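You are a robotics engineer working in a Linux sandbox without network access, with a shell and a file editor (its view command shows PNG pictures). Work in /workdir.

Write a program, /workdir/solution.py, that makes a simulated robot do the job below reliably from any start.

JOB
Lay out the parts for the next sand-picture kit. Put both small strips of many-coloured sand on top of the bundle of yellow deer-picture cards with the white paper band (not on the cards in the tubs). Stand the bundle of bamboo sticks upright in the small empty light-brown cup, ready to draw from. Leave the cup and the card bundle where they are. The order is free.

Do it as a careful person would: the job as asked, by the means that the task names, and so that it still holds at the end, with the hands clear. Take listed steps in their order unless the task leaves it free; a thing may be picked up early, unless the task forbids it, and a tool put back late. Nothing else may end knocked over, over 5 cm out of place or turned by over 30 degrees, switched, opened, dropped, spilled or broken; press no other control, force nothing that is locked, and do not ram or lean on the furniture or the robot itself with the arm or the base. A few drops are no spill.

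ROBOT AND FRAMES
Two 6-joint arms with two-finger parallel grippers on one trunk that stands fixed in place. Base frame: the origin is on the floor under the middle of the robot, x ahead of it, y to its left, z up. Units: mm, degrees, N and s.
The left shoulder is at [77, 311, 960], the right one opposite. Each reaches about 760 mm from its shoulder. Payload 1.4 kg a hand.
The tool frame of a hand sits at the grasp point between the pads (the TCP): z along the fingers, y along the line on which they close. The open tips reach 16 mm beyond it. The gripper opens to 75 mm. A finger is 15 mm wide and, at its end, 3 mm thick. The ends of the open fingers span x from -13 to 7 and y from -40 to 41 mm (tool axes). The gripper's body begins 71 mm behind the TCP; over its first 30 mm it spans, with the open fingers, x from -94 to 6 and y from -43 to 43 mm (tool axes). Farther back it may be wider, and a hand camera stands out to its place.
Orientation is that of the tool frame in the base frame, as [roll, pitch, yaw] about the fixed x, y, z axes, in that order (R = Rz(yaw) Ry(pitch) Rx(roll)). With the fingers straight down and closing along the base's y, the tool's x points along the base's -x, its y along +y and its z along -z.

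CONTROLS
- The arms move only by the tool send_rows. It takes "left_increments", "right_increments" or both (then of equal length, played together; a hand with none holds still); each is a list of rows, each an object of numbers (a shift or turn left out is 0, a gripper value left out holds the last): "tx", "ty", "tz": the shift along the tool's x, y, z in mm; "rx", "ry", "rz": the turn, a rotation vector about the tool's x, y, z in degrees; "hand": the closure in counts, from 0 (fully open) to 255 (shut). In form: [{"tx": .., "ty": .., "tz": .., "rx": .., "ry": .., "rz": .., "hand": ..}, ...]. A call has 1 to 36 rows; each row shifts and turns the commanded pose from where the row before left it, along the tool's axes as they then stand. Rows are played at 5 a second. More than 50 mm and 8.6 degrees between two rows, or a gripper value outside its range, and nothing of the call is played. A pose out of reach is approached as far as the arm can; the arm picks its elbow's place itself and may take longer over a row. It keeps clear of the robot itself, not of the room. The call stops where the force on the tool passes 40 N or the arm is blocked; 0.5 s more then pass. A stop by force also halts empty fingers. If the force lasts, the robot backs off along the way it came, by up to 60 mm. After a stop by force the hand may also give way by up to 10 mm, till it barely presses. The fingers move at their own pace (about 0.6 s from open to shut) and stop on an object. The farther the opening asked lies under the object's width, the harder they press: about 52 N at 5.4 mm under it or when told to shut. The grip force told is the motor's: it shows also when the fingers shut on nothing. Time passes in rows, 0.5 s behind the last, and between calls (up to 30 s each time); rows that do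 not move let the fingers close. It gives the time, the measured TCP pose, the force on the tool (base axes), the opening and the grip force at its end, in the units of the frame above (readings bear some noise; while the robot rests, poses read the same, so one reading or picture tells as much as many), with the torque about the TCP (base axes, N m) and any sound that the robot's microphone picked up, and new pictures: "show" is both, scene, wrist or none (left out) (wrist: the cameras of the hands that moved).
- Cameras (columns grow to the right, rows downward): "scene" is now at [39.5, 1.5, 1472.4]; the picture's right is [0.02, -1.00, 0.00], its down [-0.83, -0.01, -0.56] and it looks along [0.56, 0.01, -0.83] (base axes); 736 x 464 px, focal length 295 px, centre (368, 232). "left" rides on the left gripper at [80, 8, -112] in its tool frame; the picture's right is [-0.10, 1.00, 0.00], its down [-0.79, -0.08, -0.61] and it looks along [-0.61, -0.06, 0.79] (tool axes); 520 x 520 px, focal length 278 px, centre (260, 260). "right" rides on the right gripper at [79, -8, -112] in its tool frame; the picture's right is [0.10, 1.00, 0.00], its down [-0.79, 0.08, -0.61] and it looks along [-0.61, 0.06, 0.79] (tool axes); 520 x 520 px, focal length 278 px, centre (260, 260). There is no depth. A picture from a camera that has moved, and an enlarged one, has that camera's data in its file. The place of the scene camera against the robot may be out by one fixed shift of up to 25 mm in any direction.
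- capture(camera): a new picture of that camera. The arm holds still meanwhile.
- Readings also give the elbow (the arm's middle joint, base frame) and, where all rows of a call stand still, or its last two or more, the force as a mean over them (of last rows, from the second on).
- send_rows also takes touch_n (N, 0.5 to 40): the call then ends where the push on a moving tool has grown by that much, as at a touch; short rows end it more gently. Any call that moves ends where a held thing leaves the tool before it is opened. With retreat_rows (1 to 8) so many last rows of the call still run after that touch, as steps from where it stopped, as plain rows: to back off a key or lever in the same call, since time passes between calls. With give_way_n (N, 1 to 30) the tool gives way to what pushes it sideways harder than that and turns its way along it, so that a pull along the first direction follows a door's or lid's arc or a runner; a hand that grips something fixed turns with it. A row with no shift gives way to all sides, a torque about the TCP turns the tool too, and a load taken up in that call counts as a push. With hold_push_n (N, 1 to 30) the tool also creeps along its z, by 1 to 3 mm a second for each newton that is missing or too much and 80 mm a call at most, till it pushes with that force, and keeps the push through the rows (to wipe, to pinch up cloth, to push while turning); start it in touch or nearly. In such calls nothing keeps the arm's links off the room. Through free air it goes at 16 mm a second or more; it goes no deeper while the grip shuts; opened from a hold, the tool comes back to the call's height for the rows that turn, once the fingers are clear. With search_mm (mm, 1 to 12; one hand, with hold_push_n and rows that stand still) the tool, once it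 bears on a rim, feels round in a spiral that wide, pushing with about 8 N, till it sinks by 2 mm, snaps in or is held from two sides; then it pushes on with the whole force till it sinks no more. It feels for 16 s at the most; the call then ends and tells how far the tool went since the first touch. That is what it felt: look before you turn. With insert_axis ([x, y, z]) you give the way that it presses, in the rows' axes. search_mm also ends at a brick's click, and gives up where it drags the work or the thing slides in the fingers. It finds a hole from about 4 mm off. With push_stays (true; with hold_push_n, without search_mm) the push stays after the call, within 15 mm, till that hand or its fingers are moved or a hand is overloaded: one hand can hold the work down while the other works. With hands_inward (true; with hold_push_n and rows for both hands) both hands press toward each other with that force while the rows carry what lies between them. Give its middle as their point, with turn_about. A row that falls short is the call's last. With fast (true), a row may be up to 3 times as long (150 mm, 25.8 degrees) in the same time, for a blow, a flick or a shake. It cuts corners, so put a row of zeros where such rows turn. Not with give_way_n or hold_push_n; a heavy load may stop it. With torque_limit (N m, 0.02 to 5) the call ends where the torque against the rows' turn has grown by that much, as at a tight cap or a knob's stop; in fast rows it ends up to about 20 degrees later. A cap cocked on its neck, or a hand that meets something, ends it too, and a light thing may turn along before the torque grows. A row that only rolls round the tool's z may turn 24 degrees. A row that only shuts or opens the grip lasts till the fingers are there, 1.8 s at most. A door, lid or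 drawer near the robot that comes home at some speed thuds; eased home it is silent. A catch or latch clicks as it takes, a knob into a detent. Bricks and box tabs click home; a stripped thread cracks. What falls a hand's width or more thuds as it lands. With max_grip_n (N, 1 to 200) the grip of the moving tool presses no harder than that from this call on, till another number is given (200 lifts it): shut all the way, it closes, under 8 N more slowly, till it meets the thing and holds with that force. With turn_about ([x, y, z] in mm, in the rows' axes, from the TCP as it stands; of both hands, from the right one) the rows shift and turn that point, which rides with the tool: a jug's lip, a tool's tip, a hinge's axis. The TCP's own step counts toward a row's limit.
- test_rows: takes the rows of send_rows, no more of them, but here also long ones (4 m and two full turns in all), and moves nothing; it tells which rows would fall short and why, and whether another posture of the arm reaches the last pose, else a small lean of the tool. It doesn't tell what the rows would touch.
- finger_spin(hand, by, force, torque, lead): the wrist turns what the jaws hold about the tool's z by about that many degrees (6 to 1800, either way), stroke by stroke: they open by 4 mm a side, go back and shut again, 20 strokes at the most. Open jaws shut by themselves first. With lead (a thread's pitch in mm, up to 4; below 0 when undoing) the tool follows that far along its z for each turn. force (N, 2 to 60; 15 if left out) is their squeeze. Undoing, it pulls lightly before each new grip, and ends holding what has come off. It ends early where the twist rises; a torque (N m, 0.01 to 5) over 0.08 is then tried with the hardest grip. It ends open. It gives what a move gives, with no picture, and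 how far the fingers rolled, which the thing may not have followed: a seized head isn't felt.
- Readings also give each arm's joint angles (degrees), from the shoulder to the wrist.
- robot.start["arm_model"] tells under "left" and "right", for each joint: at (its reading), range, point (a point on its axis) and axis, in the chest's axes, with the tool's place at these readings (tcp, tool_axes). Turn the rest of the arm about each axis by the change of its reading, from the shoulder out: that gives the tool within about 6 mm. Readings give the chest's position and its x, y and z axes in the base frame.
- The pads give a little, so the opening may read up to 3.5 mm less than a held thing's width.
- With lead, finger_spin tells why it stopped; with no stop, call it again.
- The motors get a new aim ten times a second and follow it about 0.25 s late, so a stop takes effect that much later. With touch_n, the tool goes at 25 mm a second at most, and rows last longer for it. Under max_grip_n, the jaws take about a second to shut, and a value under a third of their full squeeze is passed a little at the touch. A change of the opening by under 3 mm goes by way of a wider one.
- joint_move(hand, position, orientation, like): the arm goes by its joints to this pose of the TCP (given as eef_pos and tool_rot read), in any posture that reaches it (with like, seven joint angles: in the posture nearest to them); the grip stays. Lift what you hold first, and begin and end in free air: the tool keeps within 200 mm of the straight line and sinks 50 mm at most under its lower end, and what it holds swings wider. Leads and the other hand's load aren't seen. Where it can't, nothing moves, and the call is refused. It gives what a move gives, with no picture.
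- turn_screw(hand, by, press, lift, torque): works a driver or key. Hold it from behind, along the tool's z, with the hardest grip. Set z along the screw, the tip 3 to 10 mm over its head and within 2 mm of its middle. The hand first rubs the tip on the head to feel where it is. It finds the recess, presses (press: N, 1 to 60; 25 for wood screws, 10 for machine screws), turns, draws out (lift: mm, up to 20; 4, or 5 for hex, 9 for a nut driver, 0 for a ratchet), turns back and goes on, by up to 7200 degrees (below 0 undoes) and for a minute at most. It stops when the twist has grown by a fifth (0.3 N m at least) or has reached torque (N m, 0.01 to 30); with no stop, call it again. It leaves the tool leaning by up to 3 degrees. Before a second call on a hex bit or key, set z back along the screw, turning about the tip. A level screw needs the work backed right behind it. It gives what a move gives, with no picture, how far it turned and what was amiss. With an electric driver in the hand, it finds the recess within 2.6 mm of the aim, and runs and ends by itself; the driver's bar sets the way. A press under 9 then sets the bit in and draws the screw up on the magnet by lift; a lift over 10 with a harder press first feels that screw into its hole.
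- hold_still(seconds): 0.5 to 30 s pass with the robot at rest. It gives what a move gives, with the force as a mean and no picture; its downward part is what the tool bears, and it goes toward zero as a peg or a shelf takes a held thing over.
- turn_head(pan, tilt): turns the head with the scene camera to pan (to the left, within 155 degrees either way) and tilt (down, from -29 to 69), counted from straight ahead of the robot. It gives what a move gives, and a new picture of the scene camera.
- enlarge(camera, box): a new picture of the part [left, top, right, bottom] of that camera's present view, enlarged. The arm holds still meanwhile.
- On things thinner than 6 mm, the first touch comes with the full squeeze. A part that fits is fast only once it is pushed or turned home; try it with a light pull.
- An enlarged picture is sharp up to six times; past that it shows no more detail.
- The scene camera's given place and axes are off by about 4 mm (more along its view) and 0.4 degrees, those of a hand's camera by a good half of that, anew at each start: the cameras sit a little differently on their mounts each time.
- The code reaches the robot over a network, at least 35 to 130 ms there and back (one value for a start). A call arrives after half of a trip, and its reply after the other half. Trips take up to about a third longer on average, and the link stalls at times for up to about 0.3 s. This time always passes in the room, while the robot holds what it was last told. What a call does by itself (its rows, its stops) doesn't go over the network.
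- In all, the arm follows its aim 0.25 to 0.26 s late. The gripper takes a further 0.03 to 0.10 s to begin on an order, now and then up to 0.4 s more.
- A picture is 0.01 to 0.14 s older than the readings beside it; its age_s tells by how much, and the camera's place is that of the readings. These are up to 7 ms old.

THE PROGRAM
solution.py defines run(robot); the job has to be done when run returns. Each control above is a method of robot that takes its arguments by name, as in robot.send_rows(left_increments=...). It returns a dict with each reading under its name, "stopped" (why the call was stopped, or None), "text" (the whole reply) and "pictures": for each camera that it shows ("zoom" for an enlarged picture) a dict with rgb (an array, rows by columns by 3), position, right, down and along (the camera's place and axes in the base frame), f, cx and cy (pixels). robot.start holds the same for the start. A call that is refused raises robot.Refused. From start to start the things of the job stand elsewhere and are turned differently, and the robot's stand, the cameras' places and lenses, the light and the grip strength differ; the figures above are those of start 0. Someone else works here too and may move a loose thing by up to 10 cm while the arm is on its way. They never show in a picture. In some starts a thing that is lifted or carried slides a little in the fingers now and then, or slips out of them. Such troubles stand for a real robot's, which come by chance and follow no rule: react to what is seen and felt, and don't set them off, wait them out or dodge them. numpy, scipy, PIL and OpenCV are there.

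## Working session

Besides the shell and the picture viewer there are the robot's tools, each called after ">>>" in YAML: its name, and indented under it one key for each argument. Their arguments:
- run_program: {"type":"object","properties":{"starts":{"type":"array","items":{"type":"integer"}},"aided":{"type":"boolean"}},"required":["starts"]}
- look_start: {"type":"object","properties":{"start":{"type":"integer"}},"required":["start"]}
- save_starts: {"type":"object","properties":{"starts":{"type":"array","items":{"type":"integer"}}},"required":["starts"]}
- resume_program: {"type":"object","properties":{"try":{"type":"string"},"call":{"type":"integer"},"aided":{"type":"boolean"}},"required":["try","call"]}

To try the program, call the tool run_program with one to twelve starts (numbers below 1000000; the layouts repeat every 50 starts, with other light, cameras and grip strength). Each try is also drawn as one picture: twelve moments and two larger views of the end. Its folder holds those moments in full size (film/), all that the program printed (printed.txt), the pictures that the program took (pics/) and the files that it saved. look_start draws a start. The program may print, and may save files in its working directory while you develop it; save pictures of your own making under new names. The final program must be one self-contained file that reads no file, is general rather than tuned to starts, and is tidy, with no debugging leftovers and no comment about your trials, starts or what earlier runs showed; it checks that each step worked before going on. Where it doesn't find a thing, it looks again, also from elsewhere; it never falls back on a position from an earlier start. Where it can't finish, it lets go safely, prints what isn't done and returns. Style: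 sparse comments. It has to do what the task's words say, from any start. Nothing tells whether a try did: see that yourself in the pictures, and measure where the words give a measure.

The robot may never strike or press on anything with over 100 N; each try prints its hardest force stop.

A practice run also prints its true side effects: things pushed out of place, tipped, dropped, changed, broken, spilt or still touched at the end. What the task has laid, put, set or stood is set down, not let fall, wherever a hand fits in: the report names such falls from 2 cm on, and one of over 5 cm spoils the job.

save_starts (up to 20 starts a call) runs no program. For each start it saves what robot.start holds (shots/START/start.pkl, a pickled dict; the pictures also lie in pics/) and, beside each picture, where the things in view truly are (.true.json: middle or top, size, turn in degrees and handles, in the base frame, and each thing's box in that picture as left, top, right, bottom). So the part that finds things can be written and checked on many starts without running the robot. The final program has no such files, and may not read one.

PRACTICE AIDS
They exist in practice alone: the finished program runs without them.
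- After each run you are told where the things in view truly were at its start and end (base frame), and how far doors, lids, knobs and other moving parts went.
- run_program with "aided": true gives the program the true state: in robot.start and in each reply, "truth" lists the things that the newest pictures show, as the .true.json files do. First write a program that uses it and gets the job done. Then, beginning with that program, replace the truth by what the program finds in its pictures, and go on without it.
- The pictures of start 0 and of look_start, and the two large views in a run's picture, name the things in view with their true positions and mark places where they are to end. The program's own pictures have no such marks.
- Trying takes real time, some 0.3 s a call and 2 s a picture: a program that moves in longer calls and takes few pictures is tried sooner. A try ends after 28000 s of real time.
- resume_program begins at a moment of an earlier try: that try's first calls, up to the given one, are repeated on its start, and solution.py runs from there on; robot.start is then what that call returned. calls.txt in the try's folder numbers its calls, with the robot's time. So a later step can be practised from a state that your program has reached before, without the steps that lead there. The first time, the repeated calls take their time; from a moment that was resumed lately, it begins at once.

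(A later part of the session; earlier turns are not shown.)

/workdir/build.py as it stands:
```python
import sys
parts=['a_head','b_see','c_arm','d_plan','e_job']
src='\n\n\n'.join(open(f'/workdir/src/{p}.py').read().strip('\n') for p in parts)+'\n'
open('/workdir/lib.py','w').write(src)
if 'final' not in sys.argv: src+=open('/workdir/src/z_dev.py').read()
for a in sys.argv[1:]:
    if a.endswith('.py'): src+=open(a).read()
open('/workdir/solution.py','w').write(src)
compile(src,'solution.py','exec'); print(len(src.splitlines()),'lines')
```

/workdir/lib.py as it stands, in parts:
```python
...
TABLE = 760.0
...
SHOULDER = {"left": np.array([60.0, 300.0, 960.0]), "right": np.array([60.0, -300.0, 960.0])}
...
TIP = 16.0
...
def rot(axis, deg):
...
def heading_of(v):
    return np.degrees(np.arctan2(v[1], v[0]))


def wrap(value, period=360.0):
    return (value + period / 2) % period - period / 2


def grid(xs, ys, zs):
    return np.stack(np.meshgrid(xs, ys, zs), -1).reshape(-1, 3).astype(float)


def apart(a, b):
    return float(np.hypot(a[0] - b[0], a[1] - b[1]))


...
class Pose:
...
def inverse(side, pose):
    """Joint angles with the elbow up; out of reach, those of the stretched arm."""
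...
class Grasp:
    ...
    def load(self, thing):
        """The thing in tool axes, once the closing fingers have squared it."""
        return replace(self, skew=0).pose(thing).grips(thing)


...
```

```bash
cd /workdir && cat src/b_see.py
```

```text
class View:
    """A picture with its camera's pose and its colour masks."""

    def __init__(self, picture):
        self.rgb, self.f = picture["rgb"], picture["f"]
        self.centre = np.array([picture["cx"], picture["cy"]], float)
        self.position = np.array(picture["position"], float)
        self.axes = np.stack([picture["right"], picture["down"], picture["along"]], 1)
        self.cover = False
        self.hsv = self.colours()
        self.joints = self.find_joints()

    def moved(self, R, t):
        view = copy.copy(self)
        view.position, view.axes = R @ self.position + t, R @ self.axes
        return view

    def rays(self, uv):
        xy = (np.asarray(uv, float) - self.centre) / self.f
        return xy @ self.axes[:, :2].T + self.axes[:, 2]

    def on_plane(self, uv, z):
        d = self.rays(uv)
        return self.position + d * ((z - self.position[2]) / np.minimum(d[..., 2:], -0.02))

    def project(self, p):
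        d = (np.asarray(p, float) - self.position) @ self.axes
        return self.centre + self.f * d[..., :2] / np.maximum(d[..., 2:], 5.0)

    def pixels(self, points):
        """Row and column indices of the points, or of the picture's nearest border."""
        return tuple(self.project(points).astype(int).clip(0, np.array(self.rgb.shape[1::-1]) - 1).T[::-1])

    def pixel_size(self, p):
        return max((p - self.position) @ self.axes[:, 2], 5.0) / self.f

    def colours(self):
        """Hue, saturation and brightness, with the white tiles as the reference."""
        image = cv2.GaussianBlur(self.rgb.astype(np.float32), (0, 0), 0.8)
        sample = image[::4, ::4].reshape(-1, 3)
        top, low = sample.max(1), sample.min(1)
        pale = sample[(low > 85) & (top < 252) & (top - low < 0.18 * top)]
        white = np.median(pale / pale.mean(1, keepdims=True), 0) * np.median(pale) if len(pale) > 50 else 180.0
        return cv2.split(cv2.cvtColor((image / white).astype(np.float32), cv2.COLOR_RGB2HSV))

    def colour(self, hue, spread, low, high=1.0, bright=0.2):
        h, s, v = self.hsv
        return (abs(wrap(h - hue)) < spread) & (s > low) & (s <= high) & (v > bright)

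    @cached_property
    def hidden(self):
        """Where dark parts of the robot block the view."""
        _, s, v = self.hsv
        return morph(((v < 0.47) & (s < 0.22)) | (v < 0.12), cv2.MORPH_OPEN, 3) | self.cover

    @property
    def visible(self):
        return np.pad(~self.hidden[1:-1, 1:-1], 1)

    def silhouette(self, points):
        mask, points = np.zeros(self.rgb.shape[:2], np.uint8), points[(points - self.position) @ self.axes[:, 2] > 8]
        if len(points):
            cv2.fillConvexPoly(mask, cv2.convexHull(np.rint(self.project(points) - 0.5).astype(np.int32)), 1)
        return mask > 0

    def find_joints(self):
        """Sub-pixel points on thin dark lines between pale areas, and the lines' directions."""
        grey = cv2.GaussianBlur(np.log(self.rgb.astype(np.float32).mean(2) + 8), (0, 0), 1.5)
        gx, gy, gxx, gyy, gxy = (cv2.Sobel(grey, -1, i, j, scale=0.125 * (i + j))
                                 for i, j in ((1, 0), (0, 1), (2, 0), (0, 2), (1, 1)))
        across = 0.5 * np.arctan2(2 * gxy, gxx - gyy)
        curve = (gxx + gyy) / 2 + np.hypot((gxx - gyy) / 2, gxy)
        nx, ny = np.cos(across), np.sin(across)
        shift = -(gx * nx + gy * ny) / np.maximum(curve, 1e-6)
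        ridge = (curve > 0.004) & (abs(shift * nx) <= 0.55) & (abs(shift * ny) <= 0.55)
        v, u = np.nonzero(np.pad(ridge[7:-7, 7:-7], 7))
        normal = np.stack([nx[v, u], ny[v, u]], 1)
        uv = np.stack([u, v], 1) + normal * shift[v, u, None] + 0.5
        _, sat, val = self.hsv
        a, b = (tuple((uv + side * 5.5 * normal).astype(int).T[::-1]) for side in (1, -1))
        pale = (np.maximum(sat[a], sat[b]) < 0.14) & (val[a] > 0.48) & (abs(val[a] - val[b]) < 0.12 * val[a])
        return uv[pale], normal[pale] @ [[0, 1], [-1, 0]]


def morph(mask, operation, radius):
    size = 2 * int(round(radius)) + 1
    kernel = cv2.getStructuringElement(cv2.MORPH_ELLIPSE, (size, size))
    return cv2.morphologyEx(mask.astype(np.uint8), operation, kernel) > 0


def joints_on_table(view, within):
    uv, along = view.joints
    p = view.on_plane(uv, TABLE)
    d = view.on_plane(uv + along, TABLE) - p
    near = np.linalg.norm(p[:, :2] - view.position[:2], axis=1) < within
    return uv[near], p[near], np.degrees(np.arctan2(d[near, 1], d[near, 0]))


def robust_fit(residuals, x, mean, information, scales, noise=1.0):
    """Gauss-Newton with a prior and outlier weights that tighten; gives x and its information."""
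    for scale in scales:
        for _ in range(3):
            r = residuals(x)
            J = np.stack([(residuals(x + step) - r) / 1e-3 for step in np.eye(len(x)) * 1e-3], 1)
            w = (abs(J).max(1) < 500) / (1 + (r / scale) ** 2) ** 2 / (noise * scale) ** 2
            H = J.T @ (J * w[:, None]) + information
            x = x - np.linalg.solve(H, J.T @ (w * r) + information @ (x - mean))
    return x, H


class Tiles:
    """The lattice of tile joints as the scene camera sees it, and that camera's tilt and height."""

    def __init__(self, view):
        uv, p, direction = joints_on_table(view, 1000)
        angle = np.degrees(np.angle(np.exp(4j * np.radians(direction)).sum())) / 4
        for _ in range(3):
            off = wrap(direction - angle, 90)
            angle += np.median(off[abs(off) < 6])
        uv, p, direction = (a[abs(off) < 6] for a in (uv, p, direction))
        _, self.angle, self.phase, scale = max(
            self.vote(view, p, direction, a, s) for a in (angle, angle + 90) for s in np.arange(0.95, 1.05, 0.005))
        family = self.family(direction)

        def residuals(x):
            self.angle, self.phase = x[0], x[1:3]
            R = turn([x[3], x[4], 0])
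            self.correction = R, view.position - R @ view.position + x[5] * UP
            return self.misfit(view.moved(*self.correction), uv, family)

        x = np.array([self.angle, *self.phase, 0, 0, (scale - 1) * (view.position[2] - TABLE)])
        x, _ = robust_fit(residuals, x, x, np.diag(np.array([2, 20, 20, 0.4, 0.4, 10]) ** -2.0), (3, 1.5, 0.7), 5)
        good = abs(residuals(x)) < 1.2
        p = view.moved(*self.correction).on_plane(uv, TABLE)[:, :2]
        self.seen = []
        for k in (0, 1):
            points = p[good & (family == k)]
            dense = cKDTree(points).query_ball_point(points, 25, return_length=True) >= 12
            self.seen.append(cKDTree(points[dense]))

    @staticmethod
    def vote(view, p, direction, angle, scale):
        coordinates = (view.position + (p - view.position) * scale) @ rot(2, angle)
        family = (abs(wrap(direction - angle, 180)) < 45).astype(int)
        total, phase = 0, []
        for k in (0, 1):
            counts = np.histogram(coordinates[family == k, k] % TILE[k], 120, (0, TILE[k]))[0]
            counts = sum(np.roll(counts, i) * (3 - abs(i)) for i in range(-2, 3))
            total += counts.max()
            phase.append((counts.argmax() + 0.5) * TILE[k] / 120)
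        return total, angle, tuple(phase), scale

    def family(self, direction):
        return (abs(wrap(direction - self.angle, 180)) < 45).astype(int)

    def misfit(self, view, uv, family):
        """Pixel distances of points from the nearest joint of their family."""
        normal = rot(2, self.angle).T[family]
        d = view.on_plane(uv, TABLE) - view.position
        off = wrap(((d + view.position) * normal).sum(1) - np.asarray(self.phase)[family], TILE[family])
        return off * view.f / np.linalg.norm(d, axis=1) * -d[:, 2] / np.hypot(d[:, 2], (d * normal).sum(1))

    def align(self, view_at, mean, covariance):
        """The parameters with which view_at(parameters) fits the joints best, or None."""
        information, results = np.linalg.inv(covariance), []
        for scales in ((25, 12, 6, 3), (8, 4, 2)):
            x = mean
            for gate, steps in ((60, scales), (15, (2, 1))):
                uv, p, direction = joints_on_table(view_at(x), 700)
                family = self.family(direction)
                distance = np.choose(family, [tree.query(p[:, :2])[0] for tree in self.seen])
                keep = (distance < gate) & (abs(wrap(direction - self.angle, 90)) < gate / 4 + 2)
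                uv, family = uv[keep], family[keep]
                if len(uv) < 60:
                    break
                x, H = robust_fit(lambda y: self.misfit(view_at(y), uv, family), x, mean, information, steps, 4)
            else:
                good = abs(self.misfit(view_at(x), uv, family)) < 1.5
                surprise = (x - mean) @ information @ (x - mean)
                if good.sum() > 100 and surprise < 60:
                    results.append((good.sum() - surprise, x, np.linalg.inv(H)))
        return max(results, key=lambda r: r[0])[1:] if results else None


@dataclass(eq=False)
class Thing:
    """A thing's foot point and axes; round things have their axis as z."""
    kind: str
    foot: np.ndarray
    axes: np.ndarray
    score: float = 1.0
    seen: float = 1.0

    @property
    def heading(self):
        return heading_of(self.axes[:, 0])

    @property
    def upright(self):
        return self.axes[2, 2] > 0.8

    @property
    def shape(self):
        return SHAPES["lying" if self.kind == "sticks" and not self.upright else self.kind]

    @property
    def middle(self):
        return self.foot + self.axes[:, 2] * self.shape[:, 2].max() / 2

    @property
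    def points(self):
        return self.foot + self.shape @ self.axes.T

    def grown(self, factor):
        return self.middle + (self.points - self.middle) * factor

    def local(self, p):
        return (p - self.foot) @ self.axes


def box_shape(size):
    return np.array([[x, y, z] for x in (-0.5, 0.5) for y in (-0.5, 0.5) for z in (0, 1)]) * size


def round_shape(profile):
    return np.array([level(a) * r + z * UP for z, r in profile for a in range(0, 360, 15)])


SHAPES = {"cards": box_shape(CARDS), "strip": box_shape(STRIP), "cup": round_shape(CUP),
          "sticks": round_shape(STICKS), "lying": round_shape(LYING_STICKS)}


def standing(kind, x):
    return Thing(kind, np.array([x[0], x[1], TABLE]), rot(2, x[2] if len(x) > 2 else 0))


def lying_sticks(x):
    axes = rot(2, x[2]) @ rot(1, 88)
    return Thing("sticks", np.array([x[0], x[1], TABLE + 14]) - axes[:, 2] * LYING_STICKS[-1][0] / 2, axes)


def in_reach(p):
    return p[0] > 0 and min(apart(p, s) for s in SHOULDER.values()) < REACH


class Patch:
    """A coloured patch of a view, to be matched with a thing's silhouette."""

    def __init__(self, view, mask, hidden):
        self.view, self.mask = view, mask
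        self.hidden = morph(hidden, cv2.MORPH_DILATE, 3)
        self.hidden[:2] = self.hidden[-2:] = self.hidden[:, :2] = self.hidden[:, -2:] = True
        contours = cv2.findContours(mask.astype(np.uint8), cv2.RETR_EXTERNAL, cv2.CHAIN_APPROX_NONE)[0]
        edge = np.vstack(contours)[:, 0] if contours else np.zeros((0, 2), int)
        edge = edge[~self.hidden[edge[:, 1], edge[:, 0]]]
        self.edge = edge[::len(edge) // 250 + 1] + 0.5

    def hull(self, thing):
        uv = self.view.project(thing.points)
        return uv[cv2.convexHull(uv.astype(np.float32), returnPoints=False)[:, 0]]

    def misfit(self, thing):
        """How far each edge point lies outside the silhouette, in mm."""
        hull = self.hull(thing)
        normal = (np.roll(hull, -1, 0) - hull) @ [[0, -1], [1, 0]]
        normal /= np.linalg.norm(normal, axis=1, keepdims=True) + 1e-9
        outside = (self.edge @ normal.T - (hull * normal).sum(1)).max(1) + 0.5
        return outside * self.view.pixel_size(thing.middle)

    def rate(self, thing):
        """The thing with its overlap score and the share of it that is in view."""
        model, free = self.view.silhouette(thing.points), ~self.hidden
        area = cv2.contourArea(self.hull(thing).astype(np.float32))
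        score = (model & self.mask & free).sum() / max(((model | self.mask) & free).sum(), 1)
        return replace(thing, score=score, seen=(model & free).sum() / max(area, 1))

    def fit(self, make, starts):
        found = []
        for x in starts if len(self.edge) > 15 else ():
            for scale in (4, 1):
                x = least_squares(lambda y: self.misfit(make(y)), x, loss="cauchy", f_scale=scale, max_nfev=25).x
            found.append(self.rate(make(x)))
        return found


def blobs(view, mask, z, smallest, largest):
    """Connected parts of a mask whose area at height z is within bounds: (place, label), and the labels."""
    count, labels, stats, centres = cv2.connectedComponentsWithStats(mask.astype(np.uint8))
    parts = []
    for i in range(1, count):
        p = view.on_plane(centres[i] + 0.5, z)
        if stats[i, 4] >= 5 and smallest < stats[i, 4] * view.pixel_size(p) ** 2 < largest and in_reach(p):
            parts.append((p, i))
    return parts, labels


def filled(mask):
    contours = cv2.findContours(mask.astype(np.uint8), cv2.RETR_EXTERNAL, cv2.CHAIN_APPROX_SIMPLE)[0]
    return cv2.drawContours(np.zeros(mask.shape, np.uint8), contours, -1, 1, -1) > 0


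def hull_of(mask):
    v, u = np.nonzero(mask)
    return cv2.convexHull(np.stack([u, v], 1).astype(np.int32))[:, 0]


def convex(mask):
    return cv2.fillConvexPoly(np.zeros(mask.shape, np.uint8), hull_of(mask), 1) > 0


def stands_free(view, thing):
    """Whether mostly bare counter, or the cards, show around the thing."""
    radius = 85 if thing.kind == "cards" else 50
    ring = view.pixels([[*thing.middle[:2], TABLE] + radius * level(a) for a in range(0, 360, 10)])
    visible = view.visible[ring] & ~view.silhouette(thing.grown(1.3))[ring]
    bare = (view.hsv[1][ring] < 0.115) | (view.colour(59, 10, 0)[ring] & (thing.kind != "cards"))
    return visible.sum() > 5 and bare[visible].mean() > 0.65


def best(view, things, score, seen, known):
    """The likeliest of the things that fit well enough, with enough of them in view."""
    def moved(thing):
        return np.inf if known is None else apart(thing.foot, known.foot)

    things = [t for t in things if t.score > score and t.seen > seen and in_reach(t.foot)]
    things.sort(key=lambda t: t.score + 0.1 * t.seen + 0.15 * (moved(t) < 120), reverse=True)
    return next((t for t in things if moved(t) < 20 or stands_free(view, t)), None)


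def card_guesses(outline):
    """Poses that put the cards' corners on those of a possibly cut-off outline."""
    edges = np.roll(outline, -1, 0) - outline
    longest = edges[np.argsort(-np.linalg.norm(edges, axis=1))[:3]]
    for heading in {round(heading_of(e) / 5) * 5 % 90 + quarter for e in longest for quarter in (0, 90)}:
        axes = rot(2, heading)[:2, :2]
        low, high = (outline @ axes).min(0), (outline @ axes).max(0)
        options = [{a + s / 2, b - s / 2} if b - a < s - 10 else {(a + b) / 2} for a, b, s in zip(low, high, CARDS)]
        yield from ([*(axes @ middle), heading] for middle in product(*options))


def find_cards(view, known=None, cover=False):
    """The yellow bundle with a band across its middle; where a known pose fits as well as any, that one."""
    top = TABLE + CARDS[2]
    yellow = morph(view.colour(59, 13, 0.16, bright=0.12), cv2.MORPH_OPEN, 1).astype(np.uint8)
    for r, g, _ in pod_rows(view, top):
        cv2.circle(yellow, tuple(map(int, (r + g) / 2)), int(0.5 * apart(r, g)) + 1, 0, -1)
    pods = morph(view.colour(59, 180, 0.25) & ~view.colour(59, 16, 0), cv2.MORPH_DILATE, 1)
    parts, labels = blobs(view, yellow, top, 15, 16000)
    found = []
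    for seed, _ in blobs(view, yellow, top, 400, 16000)[0]:
        if any(apart(seed, t.foot) < 50 and t.score > 0.8 for t in found):
            continue
        mask = np.isin(labels, [i for p, i in parts if apart(p, seed) < 100])
        patch = Patch(view, convex(mask), view.hidden | cover)
        patch.edge = patch.edge[morph(mask, cv2.MORPH_DILATE, 1.5)[tuple(patch.edge.astype(int).T[::-1])]]
        guesses = card_guesses(view.on_plane(hull_of(mask) + 0.5, top)[:, :2])
        guesses = sorted(guesses, key=lambda x: -patch.rate(standing("cards", x)).score)[:4]
        if known is not None and apart(known.foot, seed) < 80:
            guesses.append([*known.foot[:2], known.heading])
        for cards in patch.fit(lambda x: standing("cards", x), guesses):
            band = view.pixels(cards.foot + grid((-6, 6), range(-32, 33, 4), [CARDS[2]]) @ cards.axes.T)
            in_view = ~(patch.hidden | pods)[band]
            if known and apart(known.foot, cards.foot) < 8 and abs(wrap(known.heading - cards.heading, 180)) < 8:
                found.append(replace(cards, score=cards.score + 0.04))
            elif in_view.sum() < 8 or mask[band][in_view].mean() < 0.4:
                found.append(cards)
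    return best(view, found, 0.84, 0.12, known)


def wood_mask(view, size):
    """The bamboo's strong orange-brown, with the gaps between single sticks closed."""
    mask = view.colour(24, 22, 0.44, bright=0.1)
    return filled(morph(morph(mask, cv2.MORPH_CLOSE, 1.2 / size), cv2.MORPH_OPEN, max(1.5 / size, 1)))


def near_size(view):
    return (view.position[2] - TABLE - 30) * 1.1 / view.f


def band_redness(view, sticks):
    """How far the hue dips where a lying bundle has its red band, near its top."""
    rings = [[[*level(a)[:2] * 14, z] for a in range(140, 221, 10)] for z in np.arange(40.0, 58.0)]
    hue = wrap(view.hsv[0][view.pixels(sticks.foot + np.array(rings) @ sticks.axes.T)]).mean(0)
    return np.median(hue) - hue.min()


def find_sticks(view, known=None):
    parts, labels = blobs(view, wood_mask(view, near_size(view)), TABLE + 30, 300, 4000)
    found = []
    for p, i in parts:
        patch = Patch(view, convex(labels == i), view.hidden)
        found += patch.fit(lambda x: standing("sticks", x), [p[:2]])
        flat = view.on_plane(np.argwhere(patch.mask)[:, ::-1], TABLE + 14)[:, :2]
        heading = heading_of(np.linalg.eigh(np.cov(flat.T))[1][:, 1])
        if lying := patch.fit(lying_sticks, [[*flat.mean(0), heading], [*flat.mean(0), heading + 180]]):
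            lying = max(lying, key=lambda t: t.score + band_redness(view, t) / 60)
            found.append(replace(lying, score=lying.score - 0.03))
    return best(view, found, 0.7, 0.5, known)


def find_cup(view, known=None, cover=False):
    size = near_size(view)
    wood = morph(wood_mask(view, size), cv2.MORPH_DILATE, 2.5 / size)
    brown = view.colour(27, 13, 0.115, 0.5, 0.3) & ~wood
    brown = filled(morph(morph(brown, cv2.MORPH_OPEN, max(0.8 / size, 1)), cv2.MORPH_CLOSE, 2 / size))
    parts, labels = blobs(view, brown, TABLE + 24, 120, 5000)
    foreign = morph(view.colour(27, 180, 0.2) & ~view.colour(27, 15, 0), cv2.MORPH_OPEN, 2)
    found = []
    for seed, _ in blobs(view, brown, TABLE + 24, 400, 5000)[0]:
        mask = np.isin(labels, [i for p, i in parts if apart(p, seed) < 45])
        found += Patch(view, mask, view.hidden | wood | foreign | cover).fit(lambda x: standing("cup", x), [seed[:2]])
    parts, labels = blobs(view, filled(brown | wood), TABLE + 24, 1200, 5000)
    for seed, i in parts:
        full = Patch(view, labels == i, view.hidden | foreign | cover).fit(lambda x: standing("cup", x), [seed[:2]])
        found += [replace(cup, score=cup.score - 0.1) for cup in full]
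    return best(view, found, 0.72, 0.5, known)


def on_cards(cards, p, margin=0.0):
    return cards is not None and bool(np.all(abs(cards.local(p)[..., :2]) < CARDS[:2] / 2 - margin))


def gap_between(a, b):
    """The gap between the outlines of two box-shaped things; negative if they overlap."""
    return max((np.maximum(corners.min(0), -corners.max(0)) - box.shape.max(0))[:2].max()
               for box, corners in ((a, a.local(b.points)), (b, b.local(a.points))))


def pod_rows(view, z):
    """Pixels of the red, green and blue pod of every strip that lies at about that height."""
    masks = (morph(view.colour(hue, spread, 0.25), cv2.MORPH_CLOSE, 3) for hue, spread in POD_HUES)
    red, green, blue = ([p for p, _ in blobs(view, mask, z, 14, 450)[0]] for mask in masks)
    rows = []
    for g in green:
        pairs = [(np.linalg.norm((r + 2 * b) / 3 - g) + abs(apart(r, b) - 3 * POD_PITCH) / 3, r, b)
                 for r in red if apart(r, g) < 40 for b in blue if apart(b, g) < 22]
        error, r, b = min(pairs, key=lambda pair: pair[0], default=(np.inf, None, None))
        if error < 6:
            rows.append(view.project(np.array([r, g, b])))
    return rows


def strip_at(view, row, z, rise=(0, 0, 0)):
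    """The strip over height z with its pods that much higher; the score is its length against the true one."""
    r, g, b = (view.on_plane(uv, z + 3.5 + more) for uv, more in zip(row, rise))
    middle = 0.43 * r + 0.21 * g + 0.36 * b
    return Thing("strip", np.array([*middle[:2], z]), rot(2, heading_of(b - r)), np.linalg.norm(b - r) / 3 / POD_PITCH)


def strip_by_cards(view, row, cards):
    """A strip near the cards may lie on them, lie beside them or lean on their edge."""
    top, flat = strip_at(view, row, TABLE + CARDS[2]), strip_at(view, row, TABLE)
    if on_cards(cards, top.points, -6):
        return top
    options = [(0, top)] * on_cards(cards, top.foot) + [(0, flat)] * int(gap_between(flat, cards) > -3)
    for rise, high_end in (((3, 14, 20), 1), ((20, 9, 3), -1)):
        ramp = strip_at(view, row, TABLE, rise)
        if on_cards(cards, ramp.foot + high_end * 24 * ramp.axes[:, 0], -4) and not on_cards(cards, ramp.foot, 3):
            options.append((0.03, ramp))
    return min(options, key=lambda option: option[0] + abs(option[1].score - 1), default=(0, flat))[1]


def find_strips(view, cards):
    """Strips on the bare counter or at the card bundle; those in a finished kit are left out."""
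    strips = []
    for row in pod_rows(view, TABLE + 12):
        strip = strip_at(view, row, TABLE)
        ring = strip.foot + np.array([level(a) * [36, 20, 0] for a in range(0, 360, 15)]) @ strip.axes.T
        if cards is not None and apart(cards.foot, strip.foot) < 120:
            strips.append(strip_by_cards(view, row, cards))
        elif view.colour(56, 16, 0.12)[view.pixels(ring)].mean() < 0.4:
            strips.append(strip)
    return strips


def coloured_share(view, points, cover, if_hidden):
    """How much of the outline of these points shows something other than the bare counter."""
    area = view.silhouette(points) & ~morph(view.hidden | cover, cv2.MORPH_DILATE, 3)
    coloured = view.colour(42, 30, 0.115) | view.colour(0, 180, 0.3)
    return coloured[area].mean() if area.sum() > 150 else if_hidden


def base_shift(view):
    """Where the robot's base lies in the head camera's frame, judged by the corners of its dark plate."""
    grey = np.log(view.rgb.astype(np.float32).mean(2) + 8)
    steps = np.arange(-36, 36, 0.5)
    x, y, z = PLATE[1]

    def edge(points, outward):
        uv = view.project(points + steps[:, None, None] * outward).astype(np.float32) - 0.5
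        profile = cv2.remap(grey, uv, None, cv2.INTER_LINEAR)
        change = np.percentile(abs(profile[6:] - profile[:-6]), 60, axis=1)
        first = np.argmax(change > 0.15)
        return [steps[3 + first + change[first:first + 6].argmax()] * outward] if first else []

    shift = sum(edge(grid([x], np.linspace(-400, 400, 81), [z]), level(0)), np.zeros(3))
    xs = x - np.arange(4, 20, 2)
    sides = [s for sign in (1, -1) for s in edge(shift + grid(xs, [sign * y], [z]), level(90 * sign))]
    return shift + (np.mean(sides, 0) if sides else 0)


def camera_shift(view, p, R):
    """How far the hand camera sits from its given place (tool axes), judged by the open fingertips."""
    grey = cv2.GaussianBlur(view.rgb.astype(np.float32).mean(2), (0, 0), 0.7)
    xs, ys = np.arange(-8, 19, 0.1), np.arange(27.5, 50, 0.1)
    x, y = np.meshgrid(xs, ys, indexing="ij")
    tips = []
    for sign in (1, -1):
        uv = view.project(p + np.stack([x, sign * y, np.full(x.shape, TIP)], -1) @ R.T) - 0.5
        image = cv2.remap(grey, uv.astype(np.float32), None, cv2.INTER_LINEAR)
        dark, light = np.percentile(image, [5, 70])
        labels = cv2.connectedComponents((image < (dark + light) / 2).astype(np.uint8))[1]
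        if light < 1.8 * dark or not labels[0].any():
            return None
        finger = labels == np.bincount(labels[0][labels[0] > 0]).argmax()
        end = np.nonzero(finger.sum(1) > 10)[0].max(initial=0)
        band = finger[max(end - 40, 0):end - 15]
        if not 50 < end < len(xs) - 5 or abs(band.sum(1).mean() - 50) > 8:
            return None
        tips.append([xs[end], sign * ys[np.nonzero(band)[1]].mean(), TIP])
    a, b = np.array(tips)
    if abs(a[0] - b[0]) > 1.3:
        return None
    camera = (view.position - p) @ R
    return np.array([5.7, 0, TIP]) - camera - ((a + b) / 2 - camera) * 80.9 / (a[1] - b[1])
```

```bash
cd /workdir && cat src/z_dev.py; cat t35.py; cat t36.py; cat dv.py; cat sub.py; ls runs | tail -8; ls runs/035* | head -30
```

```text
# ---- development logging (not part of the final file)
import pickle, sys, traceback, time as _time
np.set_printoptions(precision=1, suppress=True, linewidth=220)
_LOG = open("log.txt", "w"); _REC = []; _N = [0]; _TRUTH = {}
def log(*a):
    print(*a, file=_LOG, flush=True)
def _strip(reply):
    r = {k: v for k, v in reply.items() if k != "pictures"}
    r["pictures"] = {c: {k: v for k, v in p.items() if k != "rgb"} for c, p in (reply.get("pictures") or {}).items()}
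    return r
def _who():
    return ">".join(f.name for f in traceback.extract_stack()[:-2] if f.name not in ("wrapped", "_call", "send", "run", "<module>") and "solution" in f.filename)
_call0 = Link.call
def _call(self, name, **a):
    _N[0] += 1
    try:
        r = _call0(self, name, **a)
    except Setback as e:
        log(_N[0], "REFUSED", e); _N[0] -= 1
        raise
    _REC.append(("call", _N[0], name, a, _strip(r)))
    if r.get("stopped"):
        log(_N[0], "STOPPED", r["stopped"])
    if "sound" in r.get("text", "") or "microphone" in r.get("text", ""):
        log(_N[0], "SOUND", [l for l in r["text"].splitlines() if "sound" in l or "microphone" in l])
    for t in r.get("truth") or []:
        if "centre" in t and t["name"] in ("sand strip", "card bundle", "stick bundle", "stick cup"):
            log("      truth", t["name"], t["centre"], t.get("yaw"), t.get("tilt")) if name == "send_rows" and a.get("show") or name == "turn_head" else None
    return r
Link.call = _call
_JOB = [None]
def _show(t):
    return None if t is None else f"{t.kind} {t.foot} h{t.heading:.0f} z{t.axes[:, 2] * 100} sc{t.score:.2f} seen{t.seen:.2f}"
def _wrap(owner, name, after):
    f = getattr(owner, name) if owner else globals()[name]
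    def wrapped(*a, **k):
        t0 = _time.process_time()
        try:
            r = f(*a, **k)
        except Setback as e:
            if not getattr(e, "logged", 0):
                log("  !! SETBACK in", name, e); e.logged = 1
            raise
        after(r, a, _time.process_time() - t0)
        return r
    setattr(owner, name, wrapped) if owner else globals().__setitem__(name, wrapped)
_wrap(Job, "__init__", lambda r, a, dt: _JOB.__setitem__(0, a[0]))
def _view_rec(v):
    return dict(position=v.position, right=v.axes[:, 0], down=v.axes[:, 1], along=v.axes[:, 2], f=v.f, cx=v.centre[0], cy=v.centre[1])
def _looked(v, a, dt):
    arm = a[0]
    log(f"{_N[0]:3d} look#{sum(r[0] == 'look' for r in _REC)} o{arm.opening:.1f} aligned={arm.aligned} off{arm.offsets} p{arm.pose.p} shift{np.median(arm.shifts, 0) if arm.shifts else None} n{len(arm.shifts)} {dt:.1f}s")
    T = lambda t: None if t is None else (t.kind, t.foot, t.axes)
    _REC.append(("look", _N[0], arm.side, _view_rec(v), (arm.pose.p, arm.pose.R), T(arm.load), arm.opening, _who(), [T(t) for t in arm.scene.things]))
_wrap(Arm, "look", _looked)
def _moved(r, a, dt):
    arm = a[0]; P = arm.pose; low = min((P.p + P.R @ [x, 0, TIP])[2] for x in (-7, 5.5)) - TABLE
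    err = P.p - arm.pose_at(a[1][-1]).p
    _REC.append(("move", _N[0], _who(), err, a[1][-1] - arm.joints, arm.joints))
    log(f"{_N[0]:3d} t{arm.link.readings['clock']:.0f} {arm.side[0]} {_who()[5:][-40:]:40s} via{len(a[1]) - 1} p{P.p} err{err} tip{low:.1f} F{np.array(arm.read('ft_force'))} o{arm.opening:.1f}")
_wrap(Arm, "move", _moved)
_wrap(Arm, "grip", lambda r, a, dt: log(f"    grip {r} o{a[0].opening:.1f}"))
_wrap(Job, "head_view", lambda v, a, dt: _REC.append(("scene", _N[0], _view_rec(v))))
for _n in ("find_cards", "find_cup", "find_sticks", "held_sticks", "held_strip"):
    if _n in globals():
        _wrap(None, _n, lambda r, a, dt, n=_n: log("    ", n, _show(r), f"{dt:.1f}s"))
_wrap(None, "find_strips", lambda r, a, dt: log("     find_strips", [_show(t) for t in r]))
_wrap(None, "plan", lambda r, a, dt: log(f"     plan {len(a[2])} slots", r and (r[0].side, r[1]), f"{dt:.1f}s"))
_wrap(None, "plan_rake", lambda r, a, dt: log(f"     plan_rake", r, f"{dt:.1f}s"))
_wrap(None, "card_slots", lambda r, a, dt: log(f"     card_slots {len(r)} {dt:.1f}s"))
_wrap(None, "coloured_share", lambda r, a, dt: log(f"     coloured_share {r:.2f}"))
_wrap(Arm, "lower", lambda r, a, dt: log(f"     lowered to {r:.1f}"))
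for _n in [n for n, f in vars(Job).items() if callable(f) and n not in ("__init__", "head_view", "look_at", "tries")]:
    _wrap(Job, _n, lambda r, a, dt: None)
_run0 = run
def run(robot):
    try:
        _run0(robot)
    except Exception:
        log(traceback.format_exc()); print("EXC", traceback.format_exc()[-400:])
    finally:
        pickle.dump(_REC, open("rec.pkl", "wb"))
from lib import *
class FA(Arm):
    def __init__(s,side,scene):
        s.side,s.scene,s.offsets,s.failed=side,scene,np.zeros(9),[]
sc=Scene(); arm=FA('left',sc)
t=Thing('strip',np.array([700,300,TABLE]),rot(2,90))
for roll in (90,-90):
    P=raking(t,270,0,40,roll); print((P.p+grid((-7,5.5),(-3,3),[TIP])@P.R.T).round(1))
print('    ',' '.join('%14d'%a for a in range(0,180,15)))
for r in range(640,730,10):
    out=[]
    for a in range(0,180,15):
        t=Thing('strip',np.array([60+r,300,TABLE]),rot(2,a)); c=plan_rake(arm,t)
        out.append('%14s'%('-' if c is None else '%d/%d/%d/%.0f'%(*c[0][1:],np.linalg.norm(c[1]))))
    print(r,' '.join(out))
import sys,re,glob
for f in sorted(glob.glob(f'runs/{sys.argv[1]}*/log.txt')):
    print('==',f); L=open(f).read().splitlines()
    for i,l in enumerate(L):
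        if 'plan_rake' in l and 'None' not in l:
            before=[x[23:].strip() for x in L[max(i-7,0):i] if 'truth sand' in x]
            j=i+1; tips=[]; after=[]
            while j<len(L) and 'plan ' not in L[j]:
                if 'draw_nearer>line' in L[j] or 'touch_down' in L[j]: tips.append(re.search(r'tip(\S+)',L[j])[1])
                if 'SETBACK' in L[j]: print('   ',L[j])
                if 'survey' in L[j]: after=[]
                if 'truth sand' in L[j]: after.append(L[j][23:].strip())
                j+=1
            print(l.strip(),tips); print('     ',before,'->',after)
import pickle,glob,json,os,numpy as np,cv2
from lib import *
np.set_printoptions(precision=1,suppress=True,linewidth=220)
def rec(run): return pickle.load(open(f'/workdir/runs/{run}/rec.pkl','rb'))
def pics(run):
    return sorted(glob.glob(f'/workdir/runs/{run}/pics/*.png'))
def rgb(f): return cv2.imread(f)[:,:,::-1].copy()
def looks(run):
    R=rec(run); fs=[f for f in pics(run) if f.endswith(('left.png','right.png')) and '/000_' not in f]
    L=[r for r in R if r[0]=='look']; out=[]
    T=lambda t: None if t is None else Thing(*t)
    for r,f in zip(L,fs):
        out.append(dict(n=r[1],side=r[2],view=View({**r[3],'rgb':rgb(f)}),pose=Pose(*r[4]),load=T(r[5]),opening=r[6],who=r[7],things=[T(t) for t in r[8]],file=f))
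    return out
def scenes(run):
    R=rec(run); fs=[f for f in pics(run) if f.endswith('zoom.png')]; out=[]
    for i,r in enumerate([r for r in R if r[0]=='scene']):
        z=[rgb(f) for f in fs[4*i:4*i+4]]
        v=View({**r[2],'rgb':np.vstack([np.hstack(z[:2]),np.hstack(z[2:])])}); v.cover=v.silhouette(grid(*(PLATE + [[150, 0, 0], [12, 0, 0]]).T)); out.append(v)
    return out
def reading(r,side):
    return Pose(np.array(r[side+'_eef_pos']),Rotation.from_euler('xyz',r[side+'_tool_rot'],degrees=True).as_matrix())
def lagdata(run,side):
    s=int(run.split('start')[1]); st=pickle.load(open(f'/workdir/shots/{s%50}/start.pkl','rb'))
    cmd=reading(st,side); out=[]
    for r in rec(run):
        if r[0]=='call' and r[2]=='send_rows' and side+'_increments' in r[3]:
            for x in r[3][side+'_increments']:
                g=lambda *k:np.array([x.get(i,0) for i in k])
                cmd=Pose(cmd.p+cmd.R@g('tx','ty','tz'),cmd.R@turn(g('rx','ry','rz')))
            out.append((r[1],inverse(side,cmd),inverse(side,reading(r[4],side)),r[4]['stopped']))
    return out
def sub(p,a,b,n=1):
    s=open(p).read(); assert s.count(a)>=1,(p,a); open(p,'w').write(s.replace(a,b) if n==0 else s.replace(a,b,n))
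def cut(p,start,end,new):
    s=open(p).read(); i=s.index(start); j=s.index(end,i+1) if end else len(s); open(p,'w').write(s[:i]+new+s[j:])
A,B,C,D,J,Z=(f'/workdir/src/{n}.py' for n in ('a_head','b_see','c_arm','d_plan','e_job','z_dev'))
035_start43
035_start44
035_start45
035_start46
035_start47
035_start48
035_start49
037_start95
runs/035_start40:
calls.txt
film
film.png
pics
printed.txt
solution.py

runs/035_start41:
calls.txt
film
film.png
pics
printed.txt
solution.py

runs/035_start42:
calls.txt
film
film.png
pics
printed.txt
solution.py

runs/035_start43:
calls.txt
film
film.png
pics
printed.txt
```

```bash
cd /workdir && cat > t41.py <<'E'
import json,glob,numpy as np
from lib import *
rows=[]
for s in range(50):
    f=glob.glob(f'shots/{s}/pics/*scene*.true.json')[0]; T=json.load(open(f))
    T=T['things'] if isinstance(T,dict) and 'things' in T else T
    for t in T:
        if t.get('name') in('sand strip','stick bundle','stick cup','card bundle') :
            c=t.get('centre') or t.get('middle') or t.get('top'); 
            r=min(apart(c,S) for S in SHOULDER.values()); side=min(SHOULDER,key=lambda k:apart(c,SHOULDER[k]))
            rows.append((r,s,t['name'],c,t.get('yaw'),wrap((t.get('yaw') or 0)-heading_of(np.array(c)-SHOULDER[side]),180)))
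for r in sorted(rows,reverse=True)[:22]: print('%.0f'%r[0],r[1:5],'off radial %.0f'%r[5])
print(json.dumps(T)[:2500])
E
python3 t41.py; cat runs/035_start45/printed.txt; cat runs/035_start49/printed.txt
```

```text
730 (45, 'sand strip', [775.0, 152.0, 763.0], -42.0) off radial -30
714 (49, 'sand strip', [708.0, 1.0, 763.0], -98.0) off radial -73
686 (42, 'sand strip', [694.0, -39.0, 763.0], 91.0) off radial 69
682 (17, 'sand strip', [674.0, 2.0, 763.0], -35.0) off radial -9
680 (41, 'sand strip', [673.0, 5.0, 763.0], -54.0) off radial -28
678 (20, 'sand strip', [684.0, 34.0, 763.0], 149.0) off radial -8
663 (22, 'sand strip', [654.0, 6.0, 763.0], -89.0) off radial -63
642 (7, 'sand strip', [669.0, 97.0, 763.0], 150.0) off radial -12
641 (37, 'sand strip', [665.0, -87.0, 763.0], 45.0) off radial 26
640 (49, 'sand strip', [681.0, -146.0, 763.0], -153.0) off radial 13
639 (34, 'sand strip', [662.0, -86.0, 763.0], 68.0) off radial 48
634 (14, 'sand strip', [647.0, 61.0, 763.0], -74.0) off radial -52
629 (4, 'sand strip', [628.0, -29.0, 763.0], 118.0) off radial -88
626 (6, 'sand strip', [634.0, 51.0, 763.0], 21.0) off radial 44
624 (23, 'sand strip', [667.0, 157.0, 763.0], 73.0) off radial 86
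623 (45, 'sand strip', [681.0, 251.0, 763.0], 83.0) off radial 88
614 (10, 'sand strip', [620.0, -49.0, 763.0], 10.0) off radial -14
611 (15, 'sand strip', [644.0, 120.0, 763.0], 108.0) off radial -55
609 (37, 'sand strip', [632.0, 90.0, 763.0], 154.0) off radial -6
606 (0, 'sand strip', [612.0, 49.0, 763.0], -66.0) off radial -42
603 (21, 'sand strip', [642.0, -141.0, 763.0], 41.0) off radial 26
600 (48, 'sand strip', [593.0, 24.0, 763.0], 6.0) off radial 33
[{"name": "sand strip", "centre": [708.0, 1.0, 763.0], "size": [54.0, 23.0, 6.0], "yaw": -98.0, "tilt": 0, "foot_top_z": [760.0, 766.0], "box": [205, 196, 227, 208]}, {"name": "card bundle", "centre": [419.0, -43.0, 770.0], "size": [118.0, 77.0, 20.0], "yaw": -146.0, "tilt": 0, "foot_top_z": [760.0, 780.0], "box": [240, 258, 310, 314]}, {"name": "sand strip", "centre": [681.0, -146.0, 763.0], "size": [54.0, 23.0, 6.0], "yaw": -153.0, "tilt": 0, "foot_top_z": [760.0, 766.0], "box": [267, 182, 286, 194]}, {"name": "stick bundle", "centre": [459.0, -539.0, 792.0], "size": [31.0, 31.0, 64.0], "yaw": 0.0, "tilt": 0, "foot_top_z": [760.0, 824.0], "box": [449, 172, 464, 192]}, {"name": "stick cup", "top": [502.0, -180.0, 764.0], "size": [27.0, 27.0], "yaw": 37.0}, {"name": "stick cup", "centre": [502.0, -180.0, 784.0], "size": [45.0, 44.0, 48.0], "yaw": 37.0, "tilt": 0, "foot_top_z": [760.0, 808.0], "box": [306, 213, 327, 239]}, {"name": "green mat", "centre": [598.0, 386.0, 761.0], "corners": [[673.0, 235.0, 761.0], [664.0, 535.0, 761.0], [523.0, 535.0, 761.0], [532.0, 234.0, 761.0]], "top_z": 769.0, "box": [0, 252, 129, 363]}, {"name": "small usb plug", "centre": [446.0, 677.0, 763.0], "size": [27.0, 11.0, 6.0], "yaw": -30.0, "tilt": 0, "foot_top_z": [760.0, 766.0]}, {"name": "top stock drawer", "centre": [490.0, -220.0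, 614.0], "handles": [[240.0, -220.0, 628.0]], "moves": "slides", "axis": [-1.0, 0.0, 0.0], "now": 0.0, "shut_open": [0.0, 475.0], "box": [354, 317, 414, 354]}]
Trying again: the sand strip is not where it was.
Not done: a sand strip was not found.
Trying again: the left hand cannot take the sand strip.
Trying again: the right hand cannot take the sand strip.
Trying again: the right hand cannot take the sand strip.
Trying again: the right hand cannot take the sand strip.
Trying again: the right hand cannot take the sand strip.
Trying again: the right hand cannot take the sand strip.
Not done: a sand strip is not in its place.
```

View /workdir/runs/035_start45/film.png

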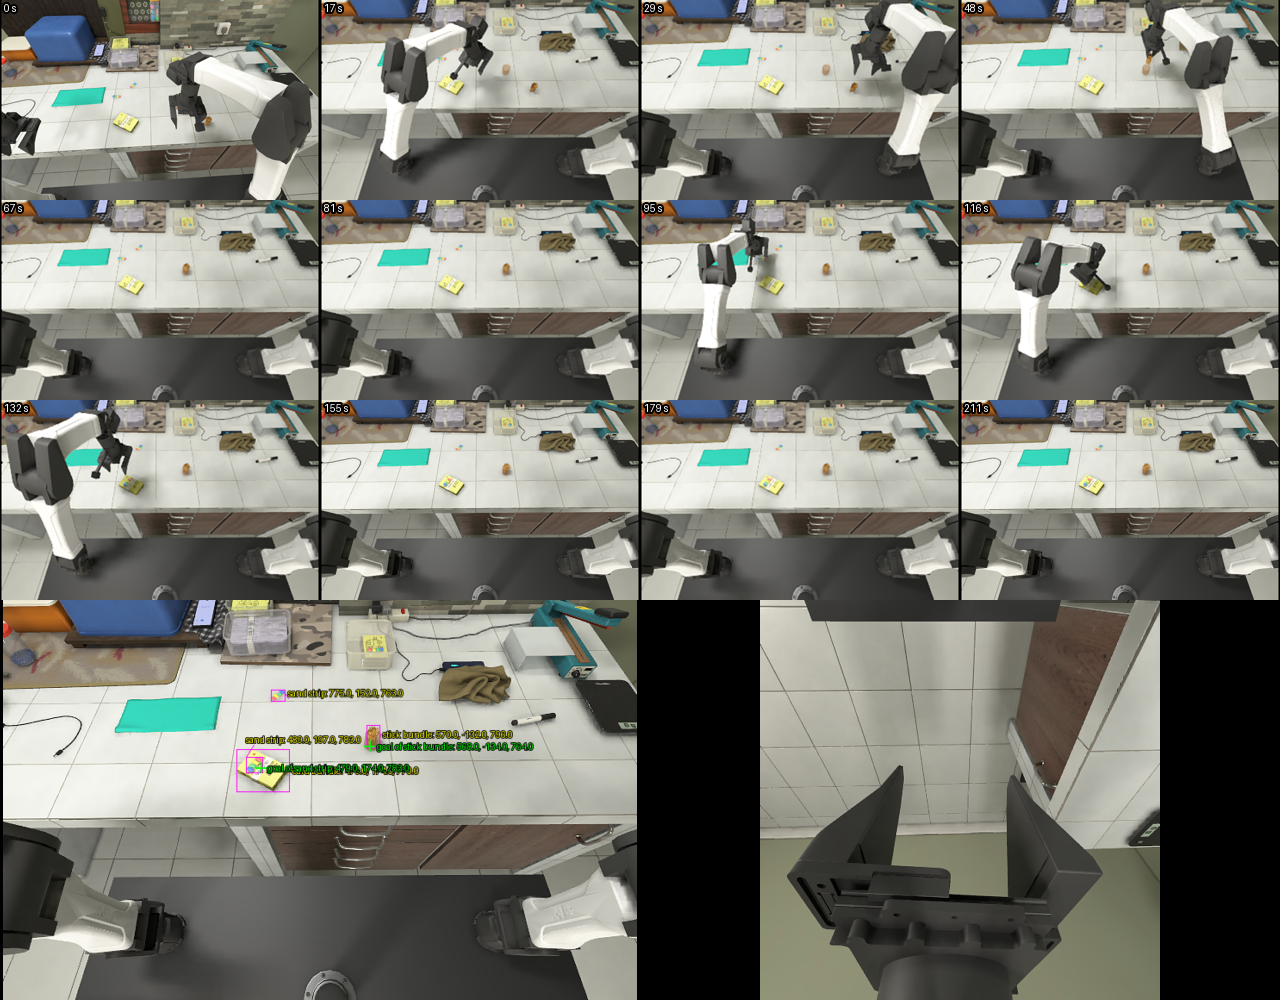

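```bash
cd /workdir && python3 build.py && cat > t42.py <<'E'
from lib import *
S=SHOULDER['left']
def tippose(r,head,lean,roll):
    R=rot(2,head)@rot(1,180-lean)@rot(2,roll)
    tips=grid((-7,5.5),(-3,3),[TIP])@R.T
    low=tips[tips[:,2]<tips[:,2].min()+0.5].mean(0)
    return Pose(np.array([60+r,300,TABLE])-low,R)
for roll in (0,60,90,105):
  print('roll',roll)
  for lean in (44,48,52,56,60,63):
    out=[]
    for el in (36,26,20):
        best=(0,0)
        for head in range(-45,46,5):
            for r in np.arange(770,650,-1.0):
                q=inverse('left',tippose(r,head,lean,roll))
                if q[2]>=el and abs(q[5])<112: best=max(best,(r,head)); break
        out.append(best)
    print(' lean',lean,out)
E
python3 t42.py; for n in 030 031 032; do python3 t36.py $n; done 2>&1 | cut -c1-220 | grep -v '^==' | head -50
```

```text
1612 lines
roll 0
 lean 44 [(np.float64(668.0), 5), (np.float64(675.0), 0), (np.float64(677.0), 5)]
 lean 48 [(np.float64(683.0), 5), (np.float64(690.0), 0), (np.float64(692.0), 5)]
 lean 52 [(np.float64(698.0), 0), (np.float64(704.0), 5), (np.float64(706.0), 5)]
 lean 56 [(np.float64(711.0), 0), (np.float64(717.0), 5), (np.float64(720.0), 0)]
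 lean 60 [(np.float64(722.0), 5), (np.float64(729.0), 5), (np.float64(731.0), 5)]
 lean 63 [(np.float64(730.0), 5), (np.float64(737.0), 0), (np.float64(739.0), 5)]
roll 60
 lean 44 [(np.float64(691.0), -15), (np.float64(697.0), -15), (np.float64(699.0), -15)]
 lean 48 [(np.float64(704.0), -15), (np.float64(711.0), -15), (np.float64(713.0), -15)]
 lean 52 [(np.float64(716.0), -10), (np.float64(723.0), -15), (np.float64(725.0), -15)]
 lean 56 [(np.float64(728.0), -15), (np.float64(734.0), -10), (np.float64(737.0), -15)]
 lean 60 [(np.float64(737.0), -10), (np.float64(744.0), -15), (np.float64(746.0), -10)]
 lean 63 [(np.float64(744.0), -15), (np.float64(751.0), -15), (np.float64(753.0), -15)]
roll 90
 lean 44 [(np.float64(708.0), -15), (np.float64(715.0), -15), (np.float64(717.0), -15)]
 lean 48 [(np.float64(720.0), -15), (np.float64(726.0), -10), (np.float64(729.0), -15)]
 lean 52 [(np.float64(730.0), -15), (np.float64(737.0), -15), (np.float64(739.0), -15)]
 lean 56 [(np.float64(740.0), -15), (np.float64(746.0), -10), (np.float64(748.0), -10)]
 lean 60 [(np.float64(747.0), -10), (np.float64(754.0), -15), (np.float64(756.0), -10)]
 lean 63 [(np.float64(752.0), -15), (np.float64(759.0), -15), (np.float64(761.0), -15)]
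roll 105
 lean 44 [(np.float64(712.0), -10), (np.float64(719.0), -10), (np.float64(721.0), -10)]
 lean 48 [(np.float64(724.0), -10), (np.float64(730.0), -10), (np.float64(733.0), -10)]
 lean 52 [(np.float64(734.0), -10), (np.float64(740.0), -10), (np.float64(743.0), -10)]
 lean 56 [(np.float64(742.0), -10), (np.float64(749.0), -10), (np.float64(751.0), -10)]
 lean 60 [(np.float64(749.0), -10), (np.float64(756.0), -10), (np.float64(758.0), -10)]
 lean 63 [(np.float64(753.0), -10), (np.float64(760.0), -10), (np.float64(762.0), -10)]
plan_rake ((90, -30, 28, -90), array([-69.8,   4.8,  -0. ])) 0.1s ['3.0', '1.8', '1.9', '2.7', '2.9', '3.0', '2.2']
      ['[612.0, 49.0, 763.0] -66.0 0'] -> ['[635.0, 292.0, 763.0] -120.0 0', '[547.0, 48.0, 763.0] -72.0 0']
plan_rake ((90, 15, 28, 90), array([-67.6,  18.3,  -0. ])) 0.1s ['3.8', '-0.1', '-0.4', '0.8', '0.6', '1.4', '1.3', '1.3']
      ['[438.0, 125.0, 783.0] -12.0 0'] -> ['[579.0, 311.0, 763.0] -116.0 0', '[438.0, 125.0, 783.0] -12.0 0']
plan_rake ((270, 0, 32, -90), array([-60.6, -35.1,  -0. ])) 0.0s ['1.2', '0.9', '3.0', '3.9', '4.1', '4.5', '4.6']
      ['[628.0, -29.0, 763.0] 118.0 0'] -> ['[506.0, 349.0, 763.0] 132.0 0', '[573.0, -61.0, 763.0] 117.0 0']
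plan_rake ((270, -30, 48, 90), array([-70. ,   0.7,  -0. ])) 0.1s ['1.0', '1.7', '3.2', '3.7', '4.7', '4.7', '5.3']
      ['[573.0, -61.0, 763.0] 117.0 0'] -> ['[506.0, 349.0, 763.0] 132.0 0', '[520.0, -62.0, 763.0] 122.0 0']
plan_rake ((90, -15, 32, -90), array([-69.9,  -3.4,  -0. ])) 0.0s ['2.3', '-0.4', '-0.9', '1.0', '1.3', '1.9', '1.3', '1.7']
      ['[641.0, 153.0, 763.0] 154.0 0', '[647.0, 61.0, 763.0] -74.0 0'] -> ['[641.0, 153.0, 763.0] 154.0 0', '[580.0, 55.0, 763.0] -76.0 0']
plan_rake ((90, -15, 28, 90), array([-70. ,  -1.1,  -0. ])) 0.0s ['1.5', '1.5', '2.6', '3.1', '3.7', '3.6', '4.0']
      ['[580.0, 55.0, 763.0] -76.0 0'] -> ['[641.0, 153.0, 763.0] 154.0 0', '[517.0, 55.0, 763.0] -78.0 0']
plan_rake ((270, 0, 40, 90), array([-66.2, -22.7,  -0. ])) 0.0s ['1.7', '0.5', '2.0', '2.1', '2.7', '2.2', '2.2']
      ['[644.0, 120.0, 763.0] 108.0 0', '[322.0, -2.0, 783.0] -80.0 0'] -> ['[583.0, 103.0, 763.0] 101.0 0', '[322.0, -2.0, 783.0] -80.0 0']
plan_rake ((90, -15, 44, -90), array([-68.3,  15.3,  -0. ])) 0.1s ['6.6', '0.7', '0.5', '1.3', '2.6', '3.4', '3.8', '4.6']
      ['[654.0, 6.0, 763.0] -89.0 0'] -> ['[622.0, 98.0, 763.0] 120.0 0', '[598.0, 17.0, 763.0] -91.0 0']
plan_rake ((270, -30, 28, -90), array([-70. ,   0.7,  -0. ])) 0.0s ['0.3', '0.3', '1.4', '1.5', '0.8', '0.1', '0.4']
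      ['[622.0, 98.0, 763.0] 120.0 0', '[598.0, 17.0, 763.0] -91.0 0'] -> ['[561.0, 89.0, 763.0] 116.0 0', '[598.0, 17.0, 763.0] -91.0 0']
      !! SETBACK in find_again the sand strip is not where it was
plan_rake ((90, -15, 32, -90), array([-67.7,  17.7,  -0. ])) 0.0s []
      ['[598.0, 17.0, 763.0] -91.0 0'] -> ['[382.0, -38.0, 783.0] 173.0 0', '[598.0, 17.0, 763.0] -91.0 0']
      !! SETBACK in find_again the sand strip is not where it was
plan_rake ((90, 15, 32, 90), array([-67.5, -18.4,  -0. ])) 0.0s []
      ['[598.0, 17.0, 763.0] -91.0 0'] -> ['[382.0, -38.0, 783.0] 173.0 0', '[598.0, 17.0, 763.0] -91.0 0']
plan_rake ((270, 0, 28, -90), array([-46.2,  52.6,  -0. ])) 0.0s ['1.4', '0.9', '2.2', '1.6', '1.8', '2.2', '2.2']
      ['[581.0, 75.0, 763.0] 39.0 0'] -> ['[667.0, 157.0, 763.0] 73.0 0', '[538.0, 119.0, 763.0] 36.0 0']
plan_rake ((270, 0, 32, 90), array([-67.4,  18.9,  -0. ])) 0.0s ['2.4', '1.2', '2.5', '3.9', '4.0', '4.0', '4.5']
      ['[667.0, 157.0, 763.0] 73.0 0', '[420.0, 5.0, 783.0] -122.0 0'] -> ['[610.0, 175.0, 763.0] 75.0 0', '[420.0, 5.0, 783.0] -122.0 0']
plan_rake ((90, -15, 32, -90), array([-69.9,  -3.8,  -0. ])) 0.0s ['6.2', '2.5', '1.2', '3.7', '4.0', '3.9', '4.2', '3.8']
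      [] -> []
plan_rake ((90, -15, 44, -90), array([-68.4,  14.8,  -0. ])) 0.1s ['10.3', '7.4', '7.5', '3.1', '0.4', '0.7', '2.3', '3.3', '4.9', '5.0', '5.3']
      [] -> []
```

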